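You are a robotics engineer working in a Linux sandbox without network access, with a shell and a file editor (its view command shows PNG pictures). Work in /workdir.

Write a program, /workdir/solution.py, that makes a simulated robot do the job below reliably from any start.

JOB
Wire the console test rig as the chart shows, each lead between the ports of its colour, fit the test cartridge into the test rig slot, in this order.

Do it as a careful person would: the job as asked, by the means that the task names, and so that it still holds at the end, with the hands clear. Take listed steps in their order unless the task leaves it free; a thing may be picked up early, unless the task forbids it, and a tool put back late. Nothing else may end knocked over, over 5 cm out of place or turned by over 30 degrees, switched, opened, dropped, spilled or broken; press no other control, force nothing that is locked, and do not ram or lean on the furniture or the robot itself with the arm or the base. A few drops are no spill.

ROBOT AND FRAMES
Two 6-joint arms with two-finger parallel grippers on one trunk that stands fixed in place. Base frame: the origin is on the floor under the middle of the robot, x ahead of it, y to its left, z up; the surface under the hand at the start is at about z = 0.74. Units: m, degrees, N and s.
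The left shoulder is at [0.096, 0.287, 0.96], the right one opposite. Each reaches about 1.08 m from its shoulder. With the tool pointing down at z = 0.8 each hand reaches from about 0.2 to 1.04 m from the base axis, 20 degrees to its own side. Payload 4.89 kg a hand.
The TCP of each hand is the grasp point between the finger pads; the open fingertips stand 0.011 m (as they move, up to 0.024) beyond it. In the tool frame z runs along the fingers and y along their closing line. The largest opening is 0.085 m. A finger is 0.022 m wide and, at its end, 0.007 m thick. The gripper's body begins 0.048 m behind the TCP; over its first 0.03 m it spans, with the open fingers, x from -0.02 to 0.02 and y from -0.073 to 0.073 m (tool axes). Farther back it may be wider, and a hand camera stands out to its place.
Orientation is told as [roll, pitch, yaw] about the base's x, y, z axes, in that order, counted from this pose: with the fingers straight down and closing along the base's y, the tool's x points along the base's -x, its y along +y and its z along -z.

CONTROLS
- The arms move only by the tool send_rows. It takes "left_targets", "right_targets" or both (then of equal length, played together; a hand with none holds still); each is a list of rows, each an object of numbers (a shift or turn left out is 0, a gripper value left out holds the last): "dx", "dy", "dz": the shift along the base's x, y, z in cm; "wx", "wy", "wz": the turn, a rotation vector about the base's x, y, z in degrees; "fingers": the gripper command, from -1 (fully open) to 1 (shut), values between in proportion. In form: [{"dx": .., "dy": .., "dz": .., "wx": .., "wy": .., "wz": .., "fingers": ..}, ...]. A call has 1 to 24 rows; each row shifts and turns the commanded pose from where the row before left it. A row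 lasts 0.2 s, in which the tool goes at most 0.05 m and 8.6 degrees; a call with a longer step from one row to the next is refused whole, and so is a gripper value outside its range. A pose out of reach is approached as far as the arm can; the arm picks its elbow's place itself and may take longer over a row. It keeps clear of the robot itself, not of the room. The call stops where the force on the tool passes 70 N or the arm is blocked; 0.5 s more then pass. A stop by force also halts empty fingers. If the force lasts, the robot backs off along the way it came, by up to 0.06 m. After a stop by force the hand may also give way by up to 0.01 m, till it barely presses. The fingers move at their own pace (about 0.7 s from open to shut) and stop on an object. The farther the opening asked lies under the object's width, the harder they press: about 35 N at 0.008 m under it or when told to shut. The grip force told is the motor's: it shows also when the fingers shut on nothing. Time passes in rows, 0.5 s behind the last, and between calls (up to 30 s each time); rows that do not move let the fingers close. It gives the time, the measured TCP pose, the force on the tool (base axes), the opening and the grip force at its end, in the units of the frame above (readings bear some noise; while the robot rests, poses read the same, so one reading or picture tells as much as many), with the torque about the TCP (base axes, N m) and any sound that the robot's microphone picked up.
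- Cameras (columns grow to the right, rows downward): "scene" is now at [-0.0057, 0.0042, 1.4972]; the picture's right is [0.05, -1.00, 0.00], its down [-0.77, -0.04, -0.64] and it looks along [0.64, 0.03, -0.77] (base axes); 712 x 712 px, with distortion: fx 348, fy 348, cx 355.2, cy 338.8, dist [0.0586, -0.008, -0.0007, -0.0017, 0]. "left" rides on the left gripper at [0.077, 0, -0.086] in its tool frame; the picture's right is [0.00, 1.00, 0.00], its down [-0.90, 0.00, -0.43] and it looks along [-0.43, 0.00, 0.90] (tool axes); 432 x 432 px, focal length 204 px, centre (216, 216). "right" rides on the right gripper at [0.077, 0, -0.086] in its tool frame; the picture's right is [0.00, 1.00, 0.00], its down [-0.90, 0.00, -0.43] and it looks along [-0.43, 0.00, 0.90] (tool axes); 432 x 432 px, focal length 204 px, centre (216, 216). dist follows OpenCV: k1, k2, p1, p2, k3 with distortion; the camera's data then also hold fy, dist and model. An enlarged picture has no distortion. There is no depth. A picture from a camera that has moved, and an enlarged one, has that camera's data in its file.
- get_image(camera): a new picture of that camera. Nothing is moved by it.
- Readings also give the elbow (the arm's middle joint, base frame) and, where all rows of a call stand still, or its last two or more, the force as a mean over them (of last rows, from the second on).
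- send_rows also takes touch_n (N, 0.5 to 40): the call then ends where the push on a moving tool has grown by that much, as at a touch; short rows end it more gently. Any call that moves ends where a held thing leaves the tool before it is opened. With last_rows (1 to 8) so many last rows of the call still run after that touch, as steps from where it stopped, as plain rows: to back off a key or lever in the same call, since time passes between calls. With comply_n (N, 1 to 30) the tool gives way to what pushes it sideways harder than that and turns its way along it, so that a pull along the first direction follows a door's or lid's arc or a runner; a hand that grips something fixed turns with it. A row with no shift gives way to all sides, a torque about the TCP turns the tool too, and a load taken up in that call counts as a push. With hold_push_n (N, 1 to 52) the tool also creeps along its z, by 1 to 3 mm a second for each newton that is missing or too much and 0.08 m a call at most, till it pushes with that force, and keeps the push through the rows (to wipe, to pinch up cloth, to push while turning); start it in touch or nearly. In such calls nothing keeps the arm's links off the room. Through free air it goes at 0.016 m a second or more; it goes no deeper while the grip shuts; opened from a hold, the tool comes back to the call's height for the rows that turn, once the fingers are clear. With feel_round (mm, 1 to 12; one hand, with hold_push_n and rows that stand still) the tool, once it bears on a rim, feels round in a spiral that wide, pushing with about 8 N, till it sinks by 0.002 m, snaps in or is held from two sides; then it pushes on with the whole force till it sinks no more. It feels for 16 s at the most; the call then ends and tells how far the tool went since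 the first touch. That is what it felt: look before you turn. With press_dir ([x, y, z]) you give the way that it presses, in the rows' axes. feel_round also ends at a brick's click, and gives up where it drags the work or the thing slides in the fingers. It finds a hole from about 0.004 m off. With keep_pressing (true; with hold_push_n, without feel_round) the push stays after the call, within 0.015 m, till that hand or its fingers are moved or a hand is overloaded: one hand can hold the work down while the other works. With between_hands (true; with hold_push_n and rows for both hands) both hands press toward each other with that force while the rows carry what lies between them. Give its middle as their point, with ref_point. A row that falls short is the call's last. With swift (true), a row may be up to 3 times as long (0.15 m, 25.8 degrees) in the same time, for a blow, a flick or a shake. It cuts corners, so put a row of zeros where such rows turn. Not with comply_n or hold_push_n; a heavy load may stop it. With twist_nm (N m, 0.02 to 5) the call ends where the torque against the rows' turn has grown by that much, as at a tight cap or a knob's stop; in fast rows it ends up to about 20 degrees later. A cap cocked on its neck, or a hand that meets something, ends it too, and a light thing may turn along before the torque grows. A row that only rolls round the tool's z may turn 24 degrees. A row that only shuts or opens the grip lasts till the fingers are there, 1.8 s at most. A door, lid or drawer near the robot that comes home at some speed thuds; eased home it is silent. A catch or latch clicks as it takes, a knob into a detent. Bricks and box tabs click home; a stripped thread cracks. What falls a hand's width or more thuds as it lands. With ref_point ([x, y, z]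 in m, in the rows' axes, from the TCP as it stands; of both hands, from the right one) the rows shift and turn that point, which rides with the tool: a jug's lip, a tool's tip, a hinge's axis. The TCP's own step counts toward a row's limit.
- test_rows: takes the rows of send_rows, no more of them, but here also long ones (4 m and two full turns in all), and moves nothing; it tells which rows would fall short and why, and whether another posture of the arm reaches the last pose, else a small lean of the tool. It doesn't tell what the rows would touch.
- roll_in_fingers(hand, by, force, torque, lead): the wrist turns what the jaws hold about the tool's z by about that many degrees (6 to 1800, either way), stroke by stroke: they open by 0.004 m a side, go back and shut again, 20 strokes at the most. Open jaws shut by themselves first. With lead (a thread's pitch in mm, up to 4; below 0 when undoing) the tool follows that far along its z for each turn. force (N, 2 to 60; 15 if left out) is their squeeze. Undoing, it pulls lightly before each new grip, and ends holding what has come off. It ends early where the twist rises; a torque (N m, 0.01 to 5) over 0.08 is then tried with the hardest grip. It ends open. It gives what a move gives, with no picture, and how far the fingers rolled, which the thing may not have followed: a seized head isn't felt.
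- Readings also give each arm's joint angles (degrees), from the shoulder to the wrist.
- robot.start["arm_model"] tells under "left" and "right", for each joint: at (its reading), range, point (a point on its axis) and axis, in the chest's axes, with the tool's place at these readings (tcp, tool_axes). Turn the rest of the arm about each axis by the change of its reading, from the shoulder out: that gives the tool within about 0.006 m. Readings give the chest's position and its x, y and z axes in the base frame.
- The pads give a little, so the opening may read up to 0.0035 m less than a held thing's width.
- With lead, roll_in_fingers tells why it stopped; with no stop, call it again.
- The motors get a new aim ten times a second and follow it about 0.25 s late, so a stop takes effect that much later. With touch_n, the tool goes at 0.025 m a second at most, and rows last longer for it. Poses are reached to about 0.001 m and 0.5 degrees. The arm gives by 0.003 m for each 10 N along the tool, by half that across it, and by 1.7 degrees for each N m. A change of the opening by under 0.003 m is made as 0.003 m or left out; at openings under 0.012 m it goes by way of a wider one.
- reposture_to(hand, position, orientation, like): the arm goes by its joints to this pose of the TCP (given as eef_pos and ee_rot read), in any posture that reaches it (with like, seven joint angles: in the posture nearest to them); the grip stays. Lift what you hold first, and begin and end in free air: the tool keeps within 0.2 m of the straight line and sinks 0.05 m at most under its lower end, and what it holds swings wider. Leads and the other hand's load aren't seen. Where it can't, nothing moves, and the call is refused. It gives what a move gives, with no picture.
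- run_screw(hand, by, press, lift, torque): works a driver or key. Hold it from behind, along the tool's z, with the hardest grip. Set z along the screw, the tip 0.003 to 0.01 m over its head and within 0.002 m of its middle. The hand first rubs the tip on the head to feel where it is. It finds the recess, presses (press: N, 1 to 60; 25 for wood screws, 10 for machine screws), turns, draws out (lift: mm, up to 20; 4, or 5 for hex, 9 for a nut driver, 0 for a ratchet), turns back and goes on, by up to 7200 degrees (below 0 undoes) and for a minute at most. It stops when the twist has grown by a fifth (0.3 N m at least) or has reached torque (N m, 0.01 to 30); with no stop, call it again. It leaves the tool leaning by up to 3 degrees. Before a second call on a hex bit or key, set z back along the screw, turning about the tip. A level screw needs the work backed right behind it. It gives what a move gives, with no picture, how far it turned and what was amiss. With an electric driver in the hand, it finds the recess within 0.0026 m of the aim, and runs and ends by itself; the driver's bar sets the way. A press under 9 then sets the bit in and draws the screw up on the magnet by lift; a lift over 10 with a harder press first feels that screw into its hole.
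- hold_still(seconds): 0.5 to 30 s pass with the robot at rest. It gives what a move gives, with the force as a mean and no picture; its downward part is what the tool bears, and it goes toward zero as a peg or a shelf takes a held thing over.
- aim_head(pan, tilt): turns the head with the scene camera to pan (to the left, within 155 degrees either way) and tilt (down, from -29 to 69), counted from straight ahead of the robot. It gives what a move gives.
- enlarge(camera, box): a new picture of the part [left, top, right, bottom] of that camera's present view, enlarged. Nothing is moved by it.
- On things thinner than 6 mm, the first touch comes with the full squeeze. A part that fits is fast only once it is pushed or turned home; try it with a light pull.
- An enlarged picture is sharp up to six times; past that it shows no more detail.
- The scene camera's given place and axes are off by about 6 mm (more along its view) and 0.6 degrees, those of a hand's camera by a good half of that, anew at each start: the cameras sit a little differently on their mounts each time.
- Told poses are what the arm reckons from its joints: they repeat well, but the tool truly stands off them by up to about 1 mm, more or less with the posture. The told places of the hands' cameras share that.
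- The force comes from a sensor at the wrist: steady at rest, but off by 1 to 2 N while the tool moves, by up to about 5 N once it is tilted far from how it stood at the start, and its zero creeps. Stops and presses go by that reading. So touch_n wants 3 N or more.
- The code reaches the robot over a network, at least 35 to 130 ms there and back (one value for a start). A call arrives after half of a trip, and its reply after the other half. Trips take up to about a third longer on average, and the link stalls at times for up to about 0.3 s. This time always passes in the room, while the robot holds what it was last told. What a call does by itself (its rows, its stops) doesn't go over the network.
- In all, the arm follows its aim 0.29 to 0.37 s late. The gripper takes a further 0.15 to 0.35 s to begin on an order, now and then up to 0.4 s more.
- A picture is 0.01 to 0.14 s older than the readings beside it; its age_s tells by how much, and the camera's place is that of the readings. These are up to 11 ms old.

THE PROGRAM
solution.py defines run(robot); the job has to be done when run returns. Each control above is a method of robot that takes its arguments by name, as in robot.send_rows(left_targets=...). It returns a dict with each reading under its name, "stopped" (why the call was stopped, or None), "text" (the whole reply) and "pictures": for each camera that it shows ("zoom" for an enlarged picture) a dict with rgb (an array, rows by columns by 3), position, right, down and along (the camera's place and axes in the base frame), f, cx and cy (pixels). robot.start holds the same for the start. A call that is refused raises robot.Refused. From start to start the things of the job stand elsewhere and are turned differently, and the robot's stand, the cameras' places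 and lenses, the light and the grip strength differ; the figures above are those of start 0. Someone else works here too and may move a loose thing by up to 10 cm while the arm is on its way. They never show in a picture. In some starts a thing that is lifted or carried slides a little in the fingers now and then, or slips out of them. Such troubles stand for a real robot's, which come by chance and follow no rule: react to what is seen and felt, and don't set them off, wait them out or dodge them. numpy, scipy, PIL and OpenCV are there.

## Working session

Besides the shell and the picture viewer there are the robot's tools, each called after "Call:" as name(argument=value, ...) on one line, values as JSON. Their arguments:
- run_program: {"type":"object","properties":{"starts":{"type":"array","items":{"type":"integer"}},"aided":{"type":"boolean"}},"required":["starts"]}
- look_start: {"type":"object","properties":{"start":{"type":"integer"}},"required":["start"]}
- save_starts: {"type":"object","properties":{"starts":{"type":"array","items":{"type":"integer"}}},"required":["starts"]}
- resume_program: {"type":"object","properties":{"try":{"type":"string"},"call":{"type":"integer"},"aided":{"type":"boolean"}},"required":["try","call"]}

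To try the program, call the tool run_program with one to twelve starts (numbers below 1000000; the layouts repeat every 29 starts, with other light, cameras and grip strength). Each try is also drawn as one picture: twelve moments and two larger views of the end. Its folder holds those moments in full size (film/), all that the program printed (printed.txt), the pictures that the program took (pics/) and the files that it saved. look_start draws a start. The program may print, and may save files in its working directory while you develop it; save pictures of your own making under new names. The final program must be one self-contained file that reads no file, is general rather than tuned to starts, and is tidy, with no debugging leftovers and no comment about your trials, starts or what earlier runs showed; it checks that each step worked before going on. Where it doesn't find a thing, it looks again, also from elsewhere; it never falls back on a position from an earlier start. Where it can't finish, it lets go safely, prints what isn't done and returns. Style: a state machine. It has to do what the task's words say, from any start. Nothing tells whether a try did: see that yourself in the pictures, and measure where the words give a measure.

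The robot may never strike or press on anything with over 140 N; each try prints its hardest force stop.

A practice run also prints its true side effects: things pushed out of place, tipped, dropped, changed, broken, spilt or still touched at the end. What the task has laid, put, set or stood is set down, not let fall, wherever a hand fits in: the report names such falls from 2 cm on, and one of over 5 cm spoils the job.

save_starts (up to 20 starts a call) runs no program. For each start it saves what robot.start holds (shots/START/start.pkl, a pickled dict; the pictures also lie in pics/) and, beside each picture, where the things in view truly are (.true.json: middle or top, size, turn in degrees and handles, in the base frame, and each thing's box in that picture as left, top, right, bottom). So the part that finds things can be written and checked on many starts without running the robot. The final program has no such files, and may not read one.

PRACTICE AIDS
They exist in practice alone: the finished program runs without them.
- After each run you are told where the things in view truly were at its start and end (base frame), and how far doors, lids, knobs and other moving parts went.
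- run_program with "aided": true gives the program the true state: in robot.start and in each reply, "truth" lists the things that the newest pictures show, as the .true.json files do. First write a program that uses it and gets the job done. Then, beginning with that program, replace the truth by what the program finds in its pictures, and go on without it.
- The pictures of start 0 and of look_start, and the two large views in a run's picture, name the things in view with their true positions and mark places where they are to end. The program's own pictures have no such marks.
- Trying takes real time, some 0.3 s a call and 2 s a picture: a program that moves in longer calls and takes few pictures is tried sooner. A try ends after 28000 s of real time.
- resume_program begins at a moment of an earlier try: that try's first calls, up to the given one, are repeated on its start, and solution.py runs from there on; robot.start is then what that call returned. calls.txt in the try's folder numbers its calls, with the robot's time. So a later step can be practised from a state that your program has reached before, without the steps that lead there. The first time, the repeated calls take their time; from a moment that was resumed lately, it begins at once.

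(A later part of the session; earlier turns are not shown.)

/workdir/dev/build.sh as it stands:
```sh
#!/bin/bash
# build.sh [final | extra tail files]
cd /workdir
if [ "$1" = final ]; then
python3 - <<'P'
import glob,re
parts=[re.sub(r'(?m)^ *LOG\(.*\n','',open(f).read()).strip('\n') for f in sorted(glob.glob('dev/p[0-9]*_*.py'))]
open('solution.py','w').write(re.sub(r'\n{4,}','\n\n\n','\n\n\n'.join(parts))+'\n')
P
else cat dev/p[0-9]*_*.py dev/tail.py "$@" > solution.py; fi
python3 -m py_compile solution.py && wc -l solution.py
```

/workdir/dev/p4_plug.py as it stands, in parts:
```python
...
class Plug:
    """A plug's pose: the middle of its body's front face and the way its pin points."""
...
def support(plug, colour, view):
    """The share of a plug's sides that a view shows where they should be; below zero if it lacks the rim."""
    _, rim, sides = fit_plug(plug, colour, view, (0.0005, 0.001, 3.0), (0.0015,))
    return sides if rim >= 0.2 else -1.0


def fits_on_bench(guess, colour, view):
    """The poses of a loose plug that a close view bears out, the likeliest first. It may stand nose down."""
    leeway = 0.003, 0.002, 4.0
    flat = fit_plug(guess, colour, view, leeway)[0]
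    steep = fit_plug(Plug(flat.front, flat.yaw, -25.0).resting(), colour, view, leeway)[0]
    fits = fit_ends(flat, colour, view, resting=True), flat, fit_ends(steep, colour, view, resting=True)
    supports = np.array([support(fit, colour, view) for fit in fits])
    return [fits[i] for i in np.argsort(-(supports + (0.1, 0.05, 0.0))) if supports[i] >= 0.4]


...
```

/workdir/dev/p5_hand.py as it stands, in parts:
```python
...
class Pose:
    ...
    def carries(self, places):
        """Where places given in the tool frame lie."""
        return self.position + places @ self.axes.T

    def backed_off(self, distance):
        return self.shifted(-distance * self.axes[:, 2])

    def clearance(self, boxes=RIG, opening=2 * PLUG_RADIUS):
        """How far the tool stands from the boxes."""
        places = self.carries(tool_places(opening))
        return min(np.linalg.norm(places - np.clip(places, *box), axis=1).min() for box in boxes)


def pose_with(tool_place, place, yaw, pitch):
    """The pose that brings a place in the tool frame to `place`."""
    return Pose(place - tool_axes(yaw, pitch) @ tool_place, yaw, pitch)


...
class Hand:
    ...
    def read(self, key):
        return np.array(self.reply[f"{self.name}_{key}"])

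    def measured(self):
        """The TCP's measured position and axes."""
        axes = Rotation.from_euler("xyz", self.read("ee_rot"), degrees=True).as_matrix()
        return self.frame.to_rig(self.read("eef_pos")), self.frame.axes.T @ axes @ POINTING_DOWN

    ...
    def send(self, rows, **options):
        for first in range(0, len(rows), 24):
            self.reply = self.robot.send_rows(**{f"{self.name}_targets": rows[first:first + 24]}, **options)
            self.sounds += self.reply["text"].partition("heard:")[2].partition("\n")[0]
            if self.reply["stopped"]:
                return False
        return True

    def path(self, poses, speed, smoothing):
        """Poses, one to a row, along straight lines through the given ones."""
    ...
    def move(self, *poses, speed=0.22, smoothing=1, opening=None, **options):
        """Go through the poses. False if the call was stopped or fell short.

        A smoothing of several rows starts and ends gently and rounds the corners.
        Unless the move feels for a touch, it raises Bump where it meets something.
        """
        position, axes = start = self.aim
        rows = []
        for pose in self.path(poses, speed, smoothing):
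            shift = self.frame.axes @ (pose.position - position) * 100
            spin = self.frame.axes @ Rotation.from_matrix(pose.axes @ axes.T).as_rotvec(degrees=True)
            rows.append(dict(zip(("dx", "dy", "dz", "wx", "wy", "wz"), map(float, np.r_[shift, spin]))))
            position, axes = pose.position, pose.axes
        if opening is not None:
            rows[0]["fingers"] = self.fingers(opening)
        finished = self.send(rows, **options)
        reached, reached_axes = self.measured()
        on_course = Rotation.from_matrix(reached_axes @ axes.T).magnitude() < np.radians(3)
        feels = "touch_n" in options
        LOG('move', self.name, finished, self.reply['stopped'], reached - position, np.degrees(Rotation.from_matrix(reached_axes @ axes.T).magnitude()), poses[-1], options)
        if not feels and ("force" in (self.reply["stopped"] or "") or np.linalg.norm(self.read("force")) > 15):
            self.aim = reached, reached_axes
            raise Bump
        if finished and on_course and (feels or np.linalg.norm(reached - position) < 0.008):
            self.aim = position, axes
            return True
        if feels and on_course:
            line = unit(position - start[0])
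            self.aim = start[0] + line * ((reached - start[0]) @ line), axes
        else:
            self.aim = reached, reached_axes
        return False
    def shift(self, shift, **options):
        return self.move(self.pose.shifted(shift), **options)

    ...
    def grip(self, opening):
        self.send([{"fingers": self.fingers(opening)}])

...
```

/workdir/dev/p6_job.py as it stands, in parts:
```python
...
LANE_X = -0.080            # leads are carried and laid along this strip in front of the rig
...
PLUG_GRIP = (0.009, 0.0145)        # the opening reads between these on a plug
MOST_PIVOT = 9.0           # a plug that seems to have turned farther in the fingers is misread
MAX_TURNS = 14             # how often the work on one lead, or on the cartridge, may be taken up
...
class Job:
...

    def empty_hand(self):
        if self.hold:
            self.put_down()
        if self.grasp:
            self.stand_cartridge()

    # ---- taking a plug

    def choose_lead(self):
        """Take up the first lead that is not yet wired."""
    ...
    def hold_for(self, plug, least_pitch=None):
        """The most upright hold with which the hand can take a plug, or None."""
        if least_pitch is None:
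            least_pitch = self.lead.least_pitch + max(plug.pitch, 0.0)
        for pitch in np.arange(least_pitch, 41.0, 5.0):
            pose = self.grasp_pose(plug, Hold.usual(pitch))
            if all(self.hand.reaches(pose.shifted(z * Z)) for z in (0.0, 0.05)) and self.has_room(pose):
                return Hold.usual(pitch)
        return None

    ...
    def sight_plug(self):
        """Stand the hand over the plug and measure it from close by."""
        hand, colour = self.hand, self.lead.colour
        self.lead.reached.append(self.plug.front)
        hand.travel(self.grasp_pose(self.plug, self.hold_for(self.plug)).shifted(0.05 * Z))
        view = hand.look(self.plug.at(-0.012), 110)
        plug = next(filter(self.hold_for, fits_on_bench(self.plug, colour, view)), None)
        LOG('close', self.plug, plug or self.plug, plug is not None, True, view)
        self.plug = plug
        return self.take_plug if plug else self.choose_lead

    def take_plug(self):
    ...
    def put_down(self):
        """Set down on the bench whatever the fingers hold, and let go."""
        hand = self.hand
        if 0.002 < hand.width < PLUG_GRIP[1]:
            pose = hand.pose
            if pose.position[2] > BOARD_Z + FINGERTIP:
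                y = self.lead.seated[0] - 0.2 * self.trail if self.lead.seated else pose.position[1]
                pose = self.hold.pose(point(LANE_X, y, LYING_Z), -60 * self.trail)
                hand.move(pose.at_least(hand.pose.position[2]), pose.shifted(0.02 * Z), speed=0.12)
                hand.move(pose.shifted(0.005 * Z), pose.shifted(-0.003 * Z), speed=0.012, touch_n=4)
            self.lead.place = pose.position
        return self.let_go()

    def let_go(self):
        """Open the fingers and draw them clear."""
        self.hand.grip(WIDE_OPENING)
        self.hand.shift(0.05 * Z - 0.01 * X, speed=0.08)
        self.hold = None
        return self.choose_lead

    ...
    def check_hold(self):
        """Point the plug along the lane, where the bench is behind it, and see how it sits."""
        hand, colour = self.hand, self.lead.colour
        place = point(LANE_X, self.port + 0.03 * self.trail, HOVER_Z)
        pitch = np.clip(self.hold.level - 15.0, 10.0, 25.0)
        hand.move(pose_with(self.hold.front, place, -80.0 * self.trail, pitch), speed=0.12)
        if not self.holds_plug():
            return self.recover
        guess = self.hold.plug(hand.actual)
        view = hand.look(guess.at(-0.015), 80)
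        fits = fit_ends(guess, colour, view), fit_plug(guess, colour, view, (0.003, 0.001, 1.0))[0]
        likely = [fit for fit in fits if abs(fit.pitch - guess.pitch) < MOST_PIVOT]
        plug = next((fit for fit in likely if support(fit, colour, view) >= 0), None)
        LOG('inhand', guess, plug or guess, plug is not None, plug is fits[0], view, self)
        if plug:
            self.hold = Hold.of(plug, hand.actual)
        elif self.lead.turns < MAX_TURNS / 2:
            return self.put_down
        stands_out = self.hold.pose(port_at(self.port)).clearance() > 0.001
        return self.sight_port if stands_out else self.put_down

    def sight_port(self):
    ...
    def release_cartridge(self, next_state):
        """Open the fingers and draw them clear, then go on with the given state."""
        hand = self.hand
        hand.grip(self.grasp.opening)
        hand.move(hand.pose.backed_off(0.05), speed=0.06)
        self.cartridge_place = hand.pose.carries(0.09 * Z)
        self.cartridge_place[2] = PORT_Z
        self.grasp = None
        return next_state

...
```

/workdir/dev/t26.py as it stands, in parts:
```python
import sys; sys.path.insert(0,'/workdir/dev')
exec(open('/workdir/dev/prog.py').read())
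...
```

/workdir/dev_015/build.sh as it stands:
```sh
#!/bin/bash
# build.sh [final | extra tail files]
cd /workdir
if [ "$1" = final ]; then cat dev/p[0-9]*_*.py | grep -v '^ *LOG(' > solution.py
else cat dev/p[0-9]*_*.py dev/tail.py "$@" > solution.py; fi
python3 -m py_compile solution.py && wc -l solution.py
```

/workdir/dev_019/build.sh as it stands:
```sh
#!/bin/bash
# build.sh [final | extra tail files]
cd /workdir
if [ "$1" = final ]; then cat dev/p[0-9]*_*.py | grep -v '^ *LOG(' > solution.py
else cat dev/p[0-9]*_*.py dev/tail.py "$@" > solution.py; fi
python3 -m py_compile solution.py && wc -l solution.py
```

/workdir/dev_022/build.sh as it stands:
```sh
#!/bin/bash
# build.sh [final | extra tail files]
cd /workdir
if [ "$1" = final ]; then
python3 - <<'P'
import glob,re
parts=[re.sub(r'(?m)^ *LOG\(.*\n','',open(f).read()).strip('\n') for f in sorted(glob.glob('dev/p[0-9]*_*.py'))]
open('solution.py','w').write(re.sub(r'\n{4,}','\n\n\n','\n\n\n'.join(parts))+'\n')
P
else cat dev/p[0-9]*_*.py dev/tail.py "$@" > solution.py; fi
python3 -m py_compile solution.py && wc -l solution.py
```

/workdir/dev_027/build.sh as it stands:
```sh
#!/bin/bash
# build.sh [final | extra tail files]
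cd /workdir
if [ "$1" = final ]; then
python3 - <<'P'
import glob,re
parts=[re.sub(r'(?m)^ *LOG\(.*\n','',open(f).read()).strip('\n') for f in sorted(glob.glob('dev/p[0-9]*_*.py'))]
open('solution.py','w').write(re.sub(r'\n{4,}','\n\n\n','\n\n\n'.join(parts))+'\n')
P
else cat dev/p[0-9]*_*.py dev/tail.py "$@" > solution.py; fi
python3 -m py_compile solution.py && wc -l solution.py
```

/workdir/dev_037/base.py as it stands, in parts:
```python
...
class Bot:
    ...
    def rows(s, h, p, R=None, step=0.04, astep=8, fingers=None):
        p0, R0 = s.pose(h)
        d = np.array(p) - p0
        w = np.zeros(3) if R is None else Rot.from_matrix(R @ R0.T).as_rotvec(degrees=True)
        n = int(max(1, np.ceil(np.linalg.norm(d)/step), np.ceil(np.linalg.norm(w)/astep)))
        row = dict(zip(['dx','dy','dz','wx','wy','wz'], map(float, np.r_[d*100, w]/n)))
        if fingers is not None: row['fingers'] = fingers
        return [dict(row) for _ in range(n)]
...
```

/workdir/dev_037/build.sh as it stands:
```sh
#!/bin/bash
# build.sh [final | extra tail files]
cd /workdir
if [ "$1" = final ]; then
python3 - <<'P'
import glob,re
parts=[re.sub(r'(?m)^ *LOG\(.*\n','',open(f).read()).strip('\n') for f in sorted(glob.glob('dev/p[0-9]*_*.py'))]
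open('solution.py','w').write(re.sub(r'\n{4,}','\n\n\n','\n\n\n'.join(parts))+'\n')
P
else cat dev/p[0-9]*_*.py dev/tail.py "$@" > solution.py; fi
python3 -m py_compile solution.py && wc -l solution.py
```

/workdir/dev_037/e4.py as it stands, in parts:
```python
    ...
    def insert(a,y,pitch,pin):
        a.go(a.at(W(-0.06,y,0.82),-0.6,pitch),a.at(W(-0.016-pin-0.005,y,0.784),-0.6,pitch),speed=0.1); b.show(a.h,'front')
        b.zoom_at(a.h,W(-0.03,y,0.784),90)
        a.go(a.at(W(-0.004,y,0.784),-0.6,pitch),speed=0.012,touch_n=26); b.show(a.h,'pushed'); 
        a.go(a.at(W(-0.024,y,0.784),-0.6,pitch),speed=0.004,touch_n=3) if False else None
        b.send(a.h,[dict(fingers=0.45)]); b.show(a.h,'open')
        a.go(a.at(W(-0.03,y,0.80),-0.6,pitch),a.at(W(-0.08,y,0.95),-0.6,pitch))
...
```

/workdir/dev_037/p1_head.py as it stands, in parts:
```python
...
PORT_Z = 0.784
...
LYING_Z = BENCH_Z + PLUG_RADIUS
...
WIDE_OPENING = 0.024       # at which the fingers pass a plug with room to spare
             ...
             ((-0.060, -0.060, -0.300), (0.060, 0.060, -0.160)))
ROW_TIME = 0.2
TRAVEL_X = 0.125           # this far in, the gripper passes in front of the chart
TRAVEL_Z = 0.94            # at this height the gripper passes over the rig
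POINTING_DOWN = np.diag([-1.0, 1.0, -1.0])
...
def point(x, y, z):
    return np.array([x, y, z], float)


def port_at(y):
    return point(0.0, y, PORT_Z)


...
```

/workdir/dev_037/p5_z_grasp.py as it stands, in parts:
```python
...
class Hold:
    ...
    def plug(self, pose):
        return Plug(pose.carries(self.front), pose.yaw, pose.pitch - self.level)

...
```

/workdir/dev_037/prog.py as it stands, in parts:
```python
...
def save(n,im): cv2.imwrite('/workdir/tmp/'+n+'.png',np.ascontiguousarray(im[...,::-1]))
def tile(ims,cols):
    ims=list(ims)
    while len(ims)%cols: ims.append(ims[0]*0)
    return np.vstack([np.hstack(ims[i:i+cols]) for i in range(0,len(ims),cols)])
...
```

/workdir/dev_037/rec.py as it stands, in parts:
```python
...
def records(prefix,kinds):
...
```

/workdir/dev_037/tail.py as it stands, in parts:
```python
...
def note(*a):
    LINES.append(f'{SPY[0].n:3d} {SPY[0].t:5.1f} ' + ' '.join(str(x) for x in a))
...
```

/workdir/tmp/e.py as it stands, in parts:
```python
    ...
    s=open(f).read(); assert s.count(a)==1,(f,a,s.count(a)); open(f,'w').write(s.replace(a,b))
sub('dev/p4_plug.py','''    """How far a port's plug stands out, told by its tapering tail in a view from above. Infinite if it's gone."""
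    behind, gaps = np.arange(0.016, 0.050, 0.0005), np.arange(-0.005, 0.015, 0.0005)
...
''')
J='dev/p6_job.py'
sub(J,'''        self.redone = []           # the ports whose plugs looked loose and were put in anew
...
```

```bash
cd /workdir; cat > dev/t27.py <<'E'
import sys; sys.path.insert(0,'/workdir/dev')
from rec import *
R=[r for r in records('043',('close','inhand','found')) if r['run']=='043_start696' and r['colour']=='yellow']
ims=[]
for r in R:
    im=cv2.resize(r['view'].rgb,(380,380),interpolation=cv2.INTER_AREA).copy(); cv2.putText(im,r['kind']+' '+os.path.basename(r['view'].file)[:3],(3,15),0,0.5,(255,255,0),1); ims.append(im)
    if r['kind']=='close': print(r['view'].file,[(round(f.pitch),round(support(f,'yellow',r['view']),2)) for f in fits_on_bench(Plug(*r['guess']),'yellow',r['view'])])
save('a',tile(ims[3:15],4))
E
python3 dev/t27.py
```

```text
/workdir/runs/043_start696/pics/205_zoom.json [(0, np.float64(1.0)), (-5, np.float64(1.0))]
/workdir/runs/043_start696/pics/239_zoom.json [(-6, np.float64(1.0)), (0, np.float64(1.0)), (-7, np.float64(1.0))]
/workdir/runs/043_start696/pics/257_zoom.json [(-42, np.float64(0.94)), (0, np.float64(0.77))]
/workdir/runs/043_start696/pics/379_zoom.json [(-29, np.float64(0.98)), (-30, np.float64(0.96)), (0, np.float64(0.58))]
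```

View /workdir/tmp/a.png

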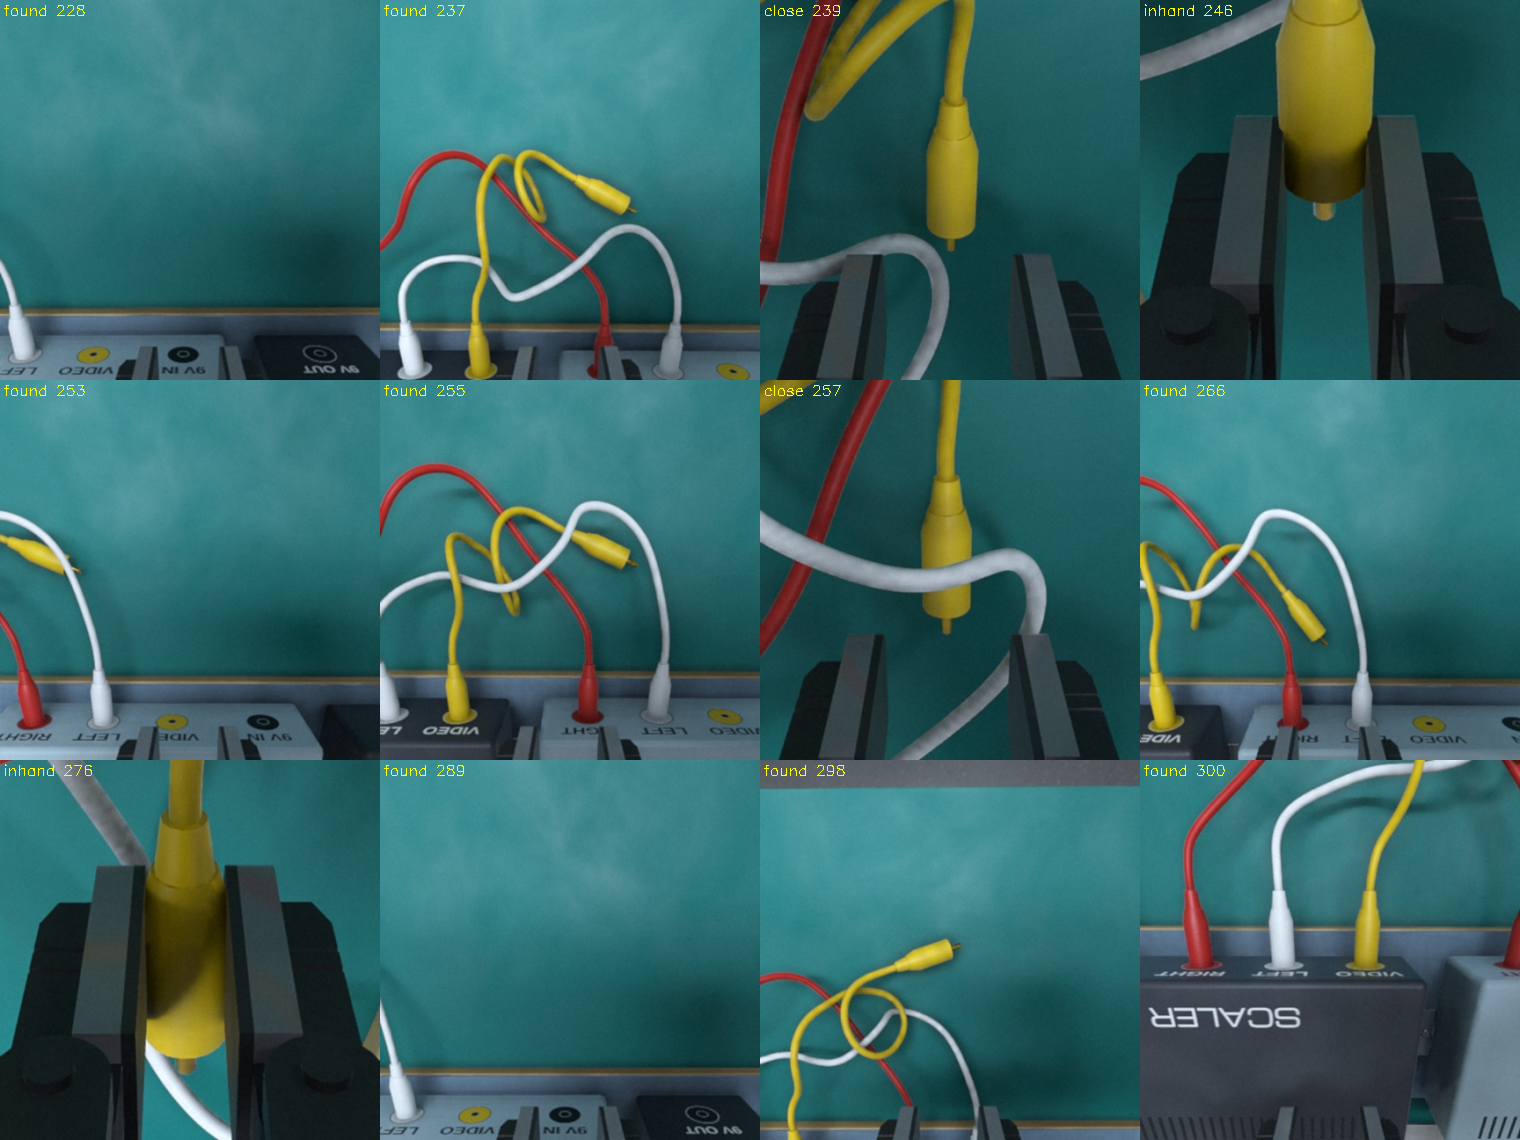

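```bash
cd /workdir; cat dev/ed.py; grep -n "fits_on_bench" -r dev/p[0-9]*.py dev/x*.py dev/tail.py; python3 - <<'E'
import sys; sys.path.insert(0,'dev')
def sub(f,a,b):
    s=open(f).read(); assert s.count(a)==1,(f,a,s.count(a)); open(f,'w').write(s.replace(a,b))
P='dev/p4_plug.py'; J='dev/p6_job.py'; H='dev/p5_hand.py'
sub(P,'''def fits_on_bench(guess, colour, view):
    """The poses of a loose plug that a close view bears out, the likeliest first. It may stand nose down."""
''','''def fit_on_bench(guess, colour, view):
    """The pose of a loose plug that a close view bears out best, or None. It may stand nose down."""
''')
sub(P,'''    return [fits[i] for i in np.argsort(-(supports + (0.1, 0.05, 0.0))) if supports[i] >= 0.4]
''','''    return next((fits[i] for i in np.argsort(-(supports + (0.1, 0.05, 0.0))) if supports[i] >= 0.4), None)
''')
sub(J,'''        plug = next(filter(self.hold_for, fits_on_bench(self.plug, colour, view)), None)
''','''        plug = fit_on_bench(self.plug, colour, view)
''')
sub(J,'''        return self.take_plug if plug else self.choose_lead
''','''        return self.take_plug if plug and self.hold_for(plug) else self.choose_lead
''')
sub(J,'''MOST_PIVOT = 9.0 ''','''BENCH_LEAN = 41.0          # with the fingers on the bench, the hand's camera clears it below this pitch
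PORT_LEAN = 52.0           # with a plug level at a port, it clears the bench below this one
MOST_PIVOT = 9.0 ''')
sub(J,'''np.arange(least_pitch, 41.0, 5.0)''','''np.arange(least_pitch, min(BENCH_LEAN, PORT_LEAN + plug.pitch), 5.0)''')
sub(J,'''                pose = self.hold.pose(point(LANE_X, y, LYING_Z), -60 * self.trail)
''','''                pitch = min(self.hold.level, BENCH_LEAN - 5.0)
                pose = pose_with(self.hold.front, point(LANE_X, y, LYING_Z), -60 * self.trail, pitch)
''')
sub(J,'''        self.hand.grip(WIDE_OPENING)
        self.hand.shift(0.05 * Z - 0.01 * X, speed=0.08)
        self.hold = None
''','''        self.hand.grip(WIDE_OPENING)
        self.hold = None
        self.hand.shift(0.05 * Z - 0.01 * X, speed=0.08)
''')
sub(J,'''        stands_out = self.hold.pose(port_at(self.port)).clearance() > 0.001
        return self.sight_port if stands_out else self.put_down
''','''        can_go_in = self.hold.level < PORT_LEAN and self.hold.pose(port_at(self.port)).clearance() > 0.001
        return self.sight_port if can_go_in else self.put_down
''')
sub(J,'''    def empty_hand(self):
        if self.hold:
            self.put_down()
        if self.grasp:
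''','''    def empty_hand(self):
        """Set down what the hand holds. A plug whose way down is blocked is let go just before that."""
        if self.hold:
            try:
                self.put_down()
            except Bump:
                self.let_go()
        if self.grasp:
''')
sub(J,'''        hand.grip(self.grasp.opening)
        hand.move(hand.pose.backed_off(0.05), speed=0.06)
        self.cartridge_place = hand.pose.carries(0.09 * Z)
        self.cartridge_place[2] = PORT_Z
        self.grasp = None
''','''        hand.grip(self.grasp.opening)
        self.grasp = None
        self.cartridge_place = point(*hand.pose.carries(0.04 * Z)[:2], PORT_Z)
        hand.move(hand.pose.backed_off(0.05), speed=0.06)
''')
sub(H,'''        Unless the move feels for a touch, it raises Bump where it meets something.
''','''        Unless the move feels for a touch, it backs off and raises Bump where it meets something.
''')
sub(H,'''            rows.append(dict(zip(("dx", "dy", "dz", "wx", "wy", "wz"), map(float, np.r_[shift, spin]))))
''','''            rows.append(dict(zip(STEP_KEYS, map(float, np.r_[shift, spin]))))
''')
sub(H,'''            self.aim = reached, reached_axes
            raise Bump
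''','''            if finished:
                self.send([{key: -row[key] for key in STEP_KEYS} for row in rows[:-4:-1]])
            self.aim = self.measured()
            raise Bump
''')
sub('dev/p1_head.py','''ROW_TIME = 0.2
''','''ROW_TIME = 0.2
STEP_KEYS = ("dx", "dy", "dz", "wx", "wy", "wz")
''')
E
dev/build.sh; cat dev/x7.py dev/x9.py; grep -n "hanging" dev/p6_job.py
```

```text
def sub(f,a,b,n=1):
    f='/workdir/dev/'+f; s=open(f).read(); assert s.count(a)>=1,(f,a); assert n==0 or s.count(a)==n,(f,a,s.count(a)); open(f,'w').write(s.replace(a,b))
def between(f,a,b,new):
    f='/workdir/dev/'+f; s=open(f).read(); i=s.index(a); j=s.index(b,i) if b else len(s); open(f,'w').write(s[:i]+new+s[j:])
dev/p4_plug.py:136:def fits_on_bench(guess, colour, view):
dev/p6_job.py:324:        plug = next(filter(self.hold_for, fits_on_bench(self.plug, colour, view)), None)
1875 solution.py

class Trial(Job):
    """Resumes 029_start475 with its calibration."""
    def survey(s):
        s.scene_frame = Frame([0.6172033380395885, 0.05717515193942533, 0.0], -3.127572215744494)
        for hand, (o, yaw, m) in zip(s.hands, [([0.610740655907507, 0.05556928207044141, 0.0001382944124225552], -3.5924360776633733, [0.0035564563245619693, -0.0004753516748607501, -0.006349171265564652, 0.0038627224651649364, -0.000873829722775361, -0.0005904364361111969]), ([0.6097495651785236, 0.05476678888633839, 0.0005161785347544288], -3.7342877641928554, [-0.004185647430163197, -0.0014977799076165777, 0.0018641309803447011, 0.0015170492371358272, -0.001229577293278409, 0.0010204196082048236])]):
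            hand.set_frame(Frame(o, yaw)); hand.mount = np.array(m)
        for lead in s.leads: lead.seated = list(PORTS[lead.colour])
        s.hand = s.hands[0] if s.hands[0].pose.position[2] < s.hands[1].pose.position[2] else s.hands[1]
        if s.robot.start['time_s'] > 600:
            red = s.leads[1]; red.seated = [PORTS['red'][1]]; red.place = point(-0.1, -0.35, LYING_Z); red.layings = [(red.seated[0], -1)]
        return s.choose_lead
    def __init__(s, robot):
        replies = {n: robot.get_image(camera=n) for n in ('left', 'right')}
        robot.start = {**robot.hold_still(seconds=0.5), 'pictures': {n: r['pictures'][n] for n, r in replies.items()}}
        super().__init__(robot)

class Trial(Job):
    """The rig is shoved aside once, without the program being told."""
    def __init__(s, robot):
        super().__init__(robot)
        s.rng = r = np.random.default_rng(int(robot.start['pictures']['scene']['rgb'].sum()))
        s.when = int(r.choice([0, 1, 2, 4, 5, 7, 9, 10])); s.far = r.uniform(0.02, 0.08); s.x = r.uniform(0.03, 0.07)
        print('PLAN', s.when, round(s.far, 3), round(s.x, 3))
    def shove(s):
        note('SABOTAGE shove', s.when, s.far); s.when = None
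        was = s.hand; s.use(s.hands[1]); h = s.hand
        pose = Pose(point(s.x, -0.465, 0.771), 90.0, 20.0)
        h.travel(pose.shifted(0.03 * Z), opening=0.0); h.move(pose, touch_n=4)
        try: h.shift((0.015 + s.far) * Y, speed=0.03)
        except Bump: note('shove force', h.read('force'))
        for step in (-0.02 * Y, 0.1 * Z):
            try: h.shift(step, speed=0.05)
            except Bump: pass
        h.grip(WIDE_OPENING); s.use(was)
    def choose_lead(s):
        if s.when == sum(len(l.seated) for l in s.leads): s.shove()
        return super().choose_lead()
406:                       and self.hand.reaches(self.hanging(LANE_X, landing)))
414:    def hanging(self, x, y, z=HANG_Z):
428:        hand.move(hand.pose.shifted(0.05 * Z), self.hanging(x, y), speed=0.16, smoothing=5)
437:        laying = [self.hanging(lane, self.port + self.trail * beside, z)
440:            hand.move(self.hanging(lane, y), laying[0], smoothing=5)
480:        hand.move(self.hanging(LANE_X, y), *carrying, smoothing=5)
```

```bash
cd /workdir; cat > dev/x10.py <<'E'

class Trial(Job):
    """Once, the hold is misread as very steep; in some tries the set-down is not limited either, so that it bumps."""
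    def __init__(s, robot):
        super().__init__(robot)
        r = np.random.default_rng(int(robot.start['pictures']['scene']['rgb'].sum()))
        s.when = int(r.choice([1, 2, 3, 4, 5, 6, 7, 8, 9])); s.bump = r.random() < 0.5; s.armed = False
        print('PLAN', s.when, s.bump)
    def check_hold(s):
        if s.when == sum(len(l.seated) for l in s.leads):
            s.when = None; s.hold.level = 70.0; s.armed = s.bump; note('SABOTAGE level', s.bump)
        return super().check_hold()
    def put_down(s):
        global BENCH_LEAN
        BENCH_LEAN = 75.0 if s.armed else 41.0
        try: return super().put_down()
        finally: BENCH_LEAN = 41.0
    def let_go(s):
        s.armed = False
        return super().let_go()
E
dev/build.sh dev/x10.py
```

```text
1895 solution.py
```

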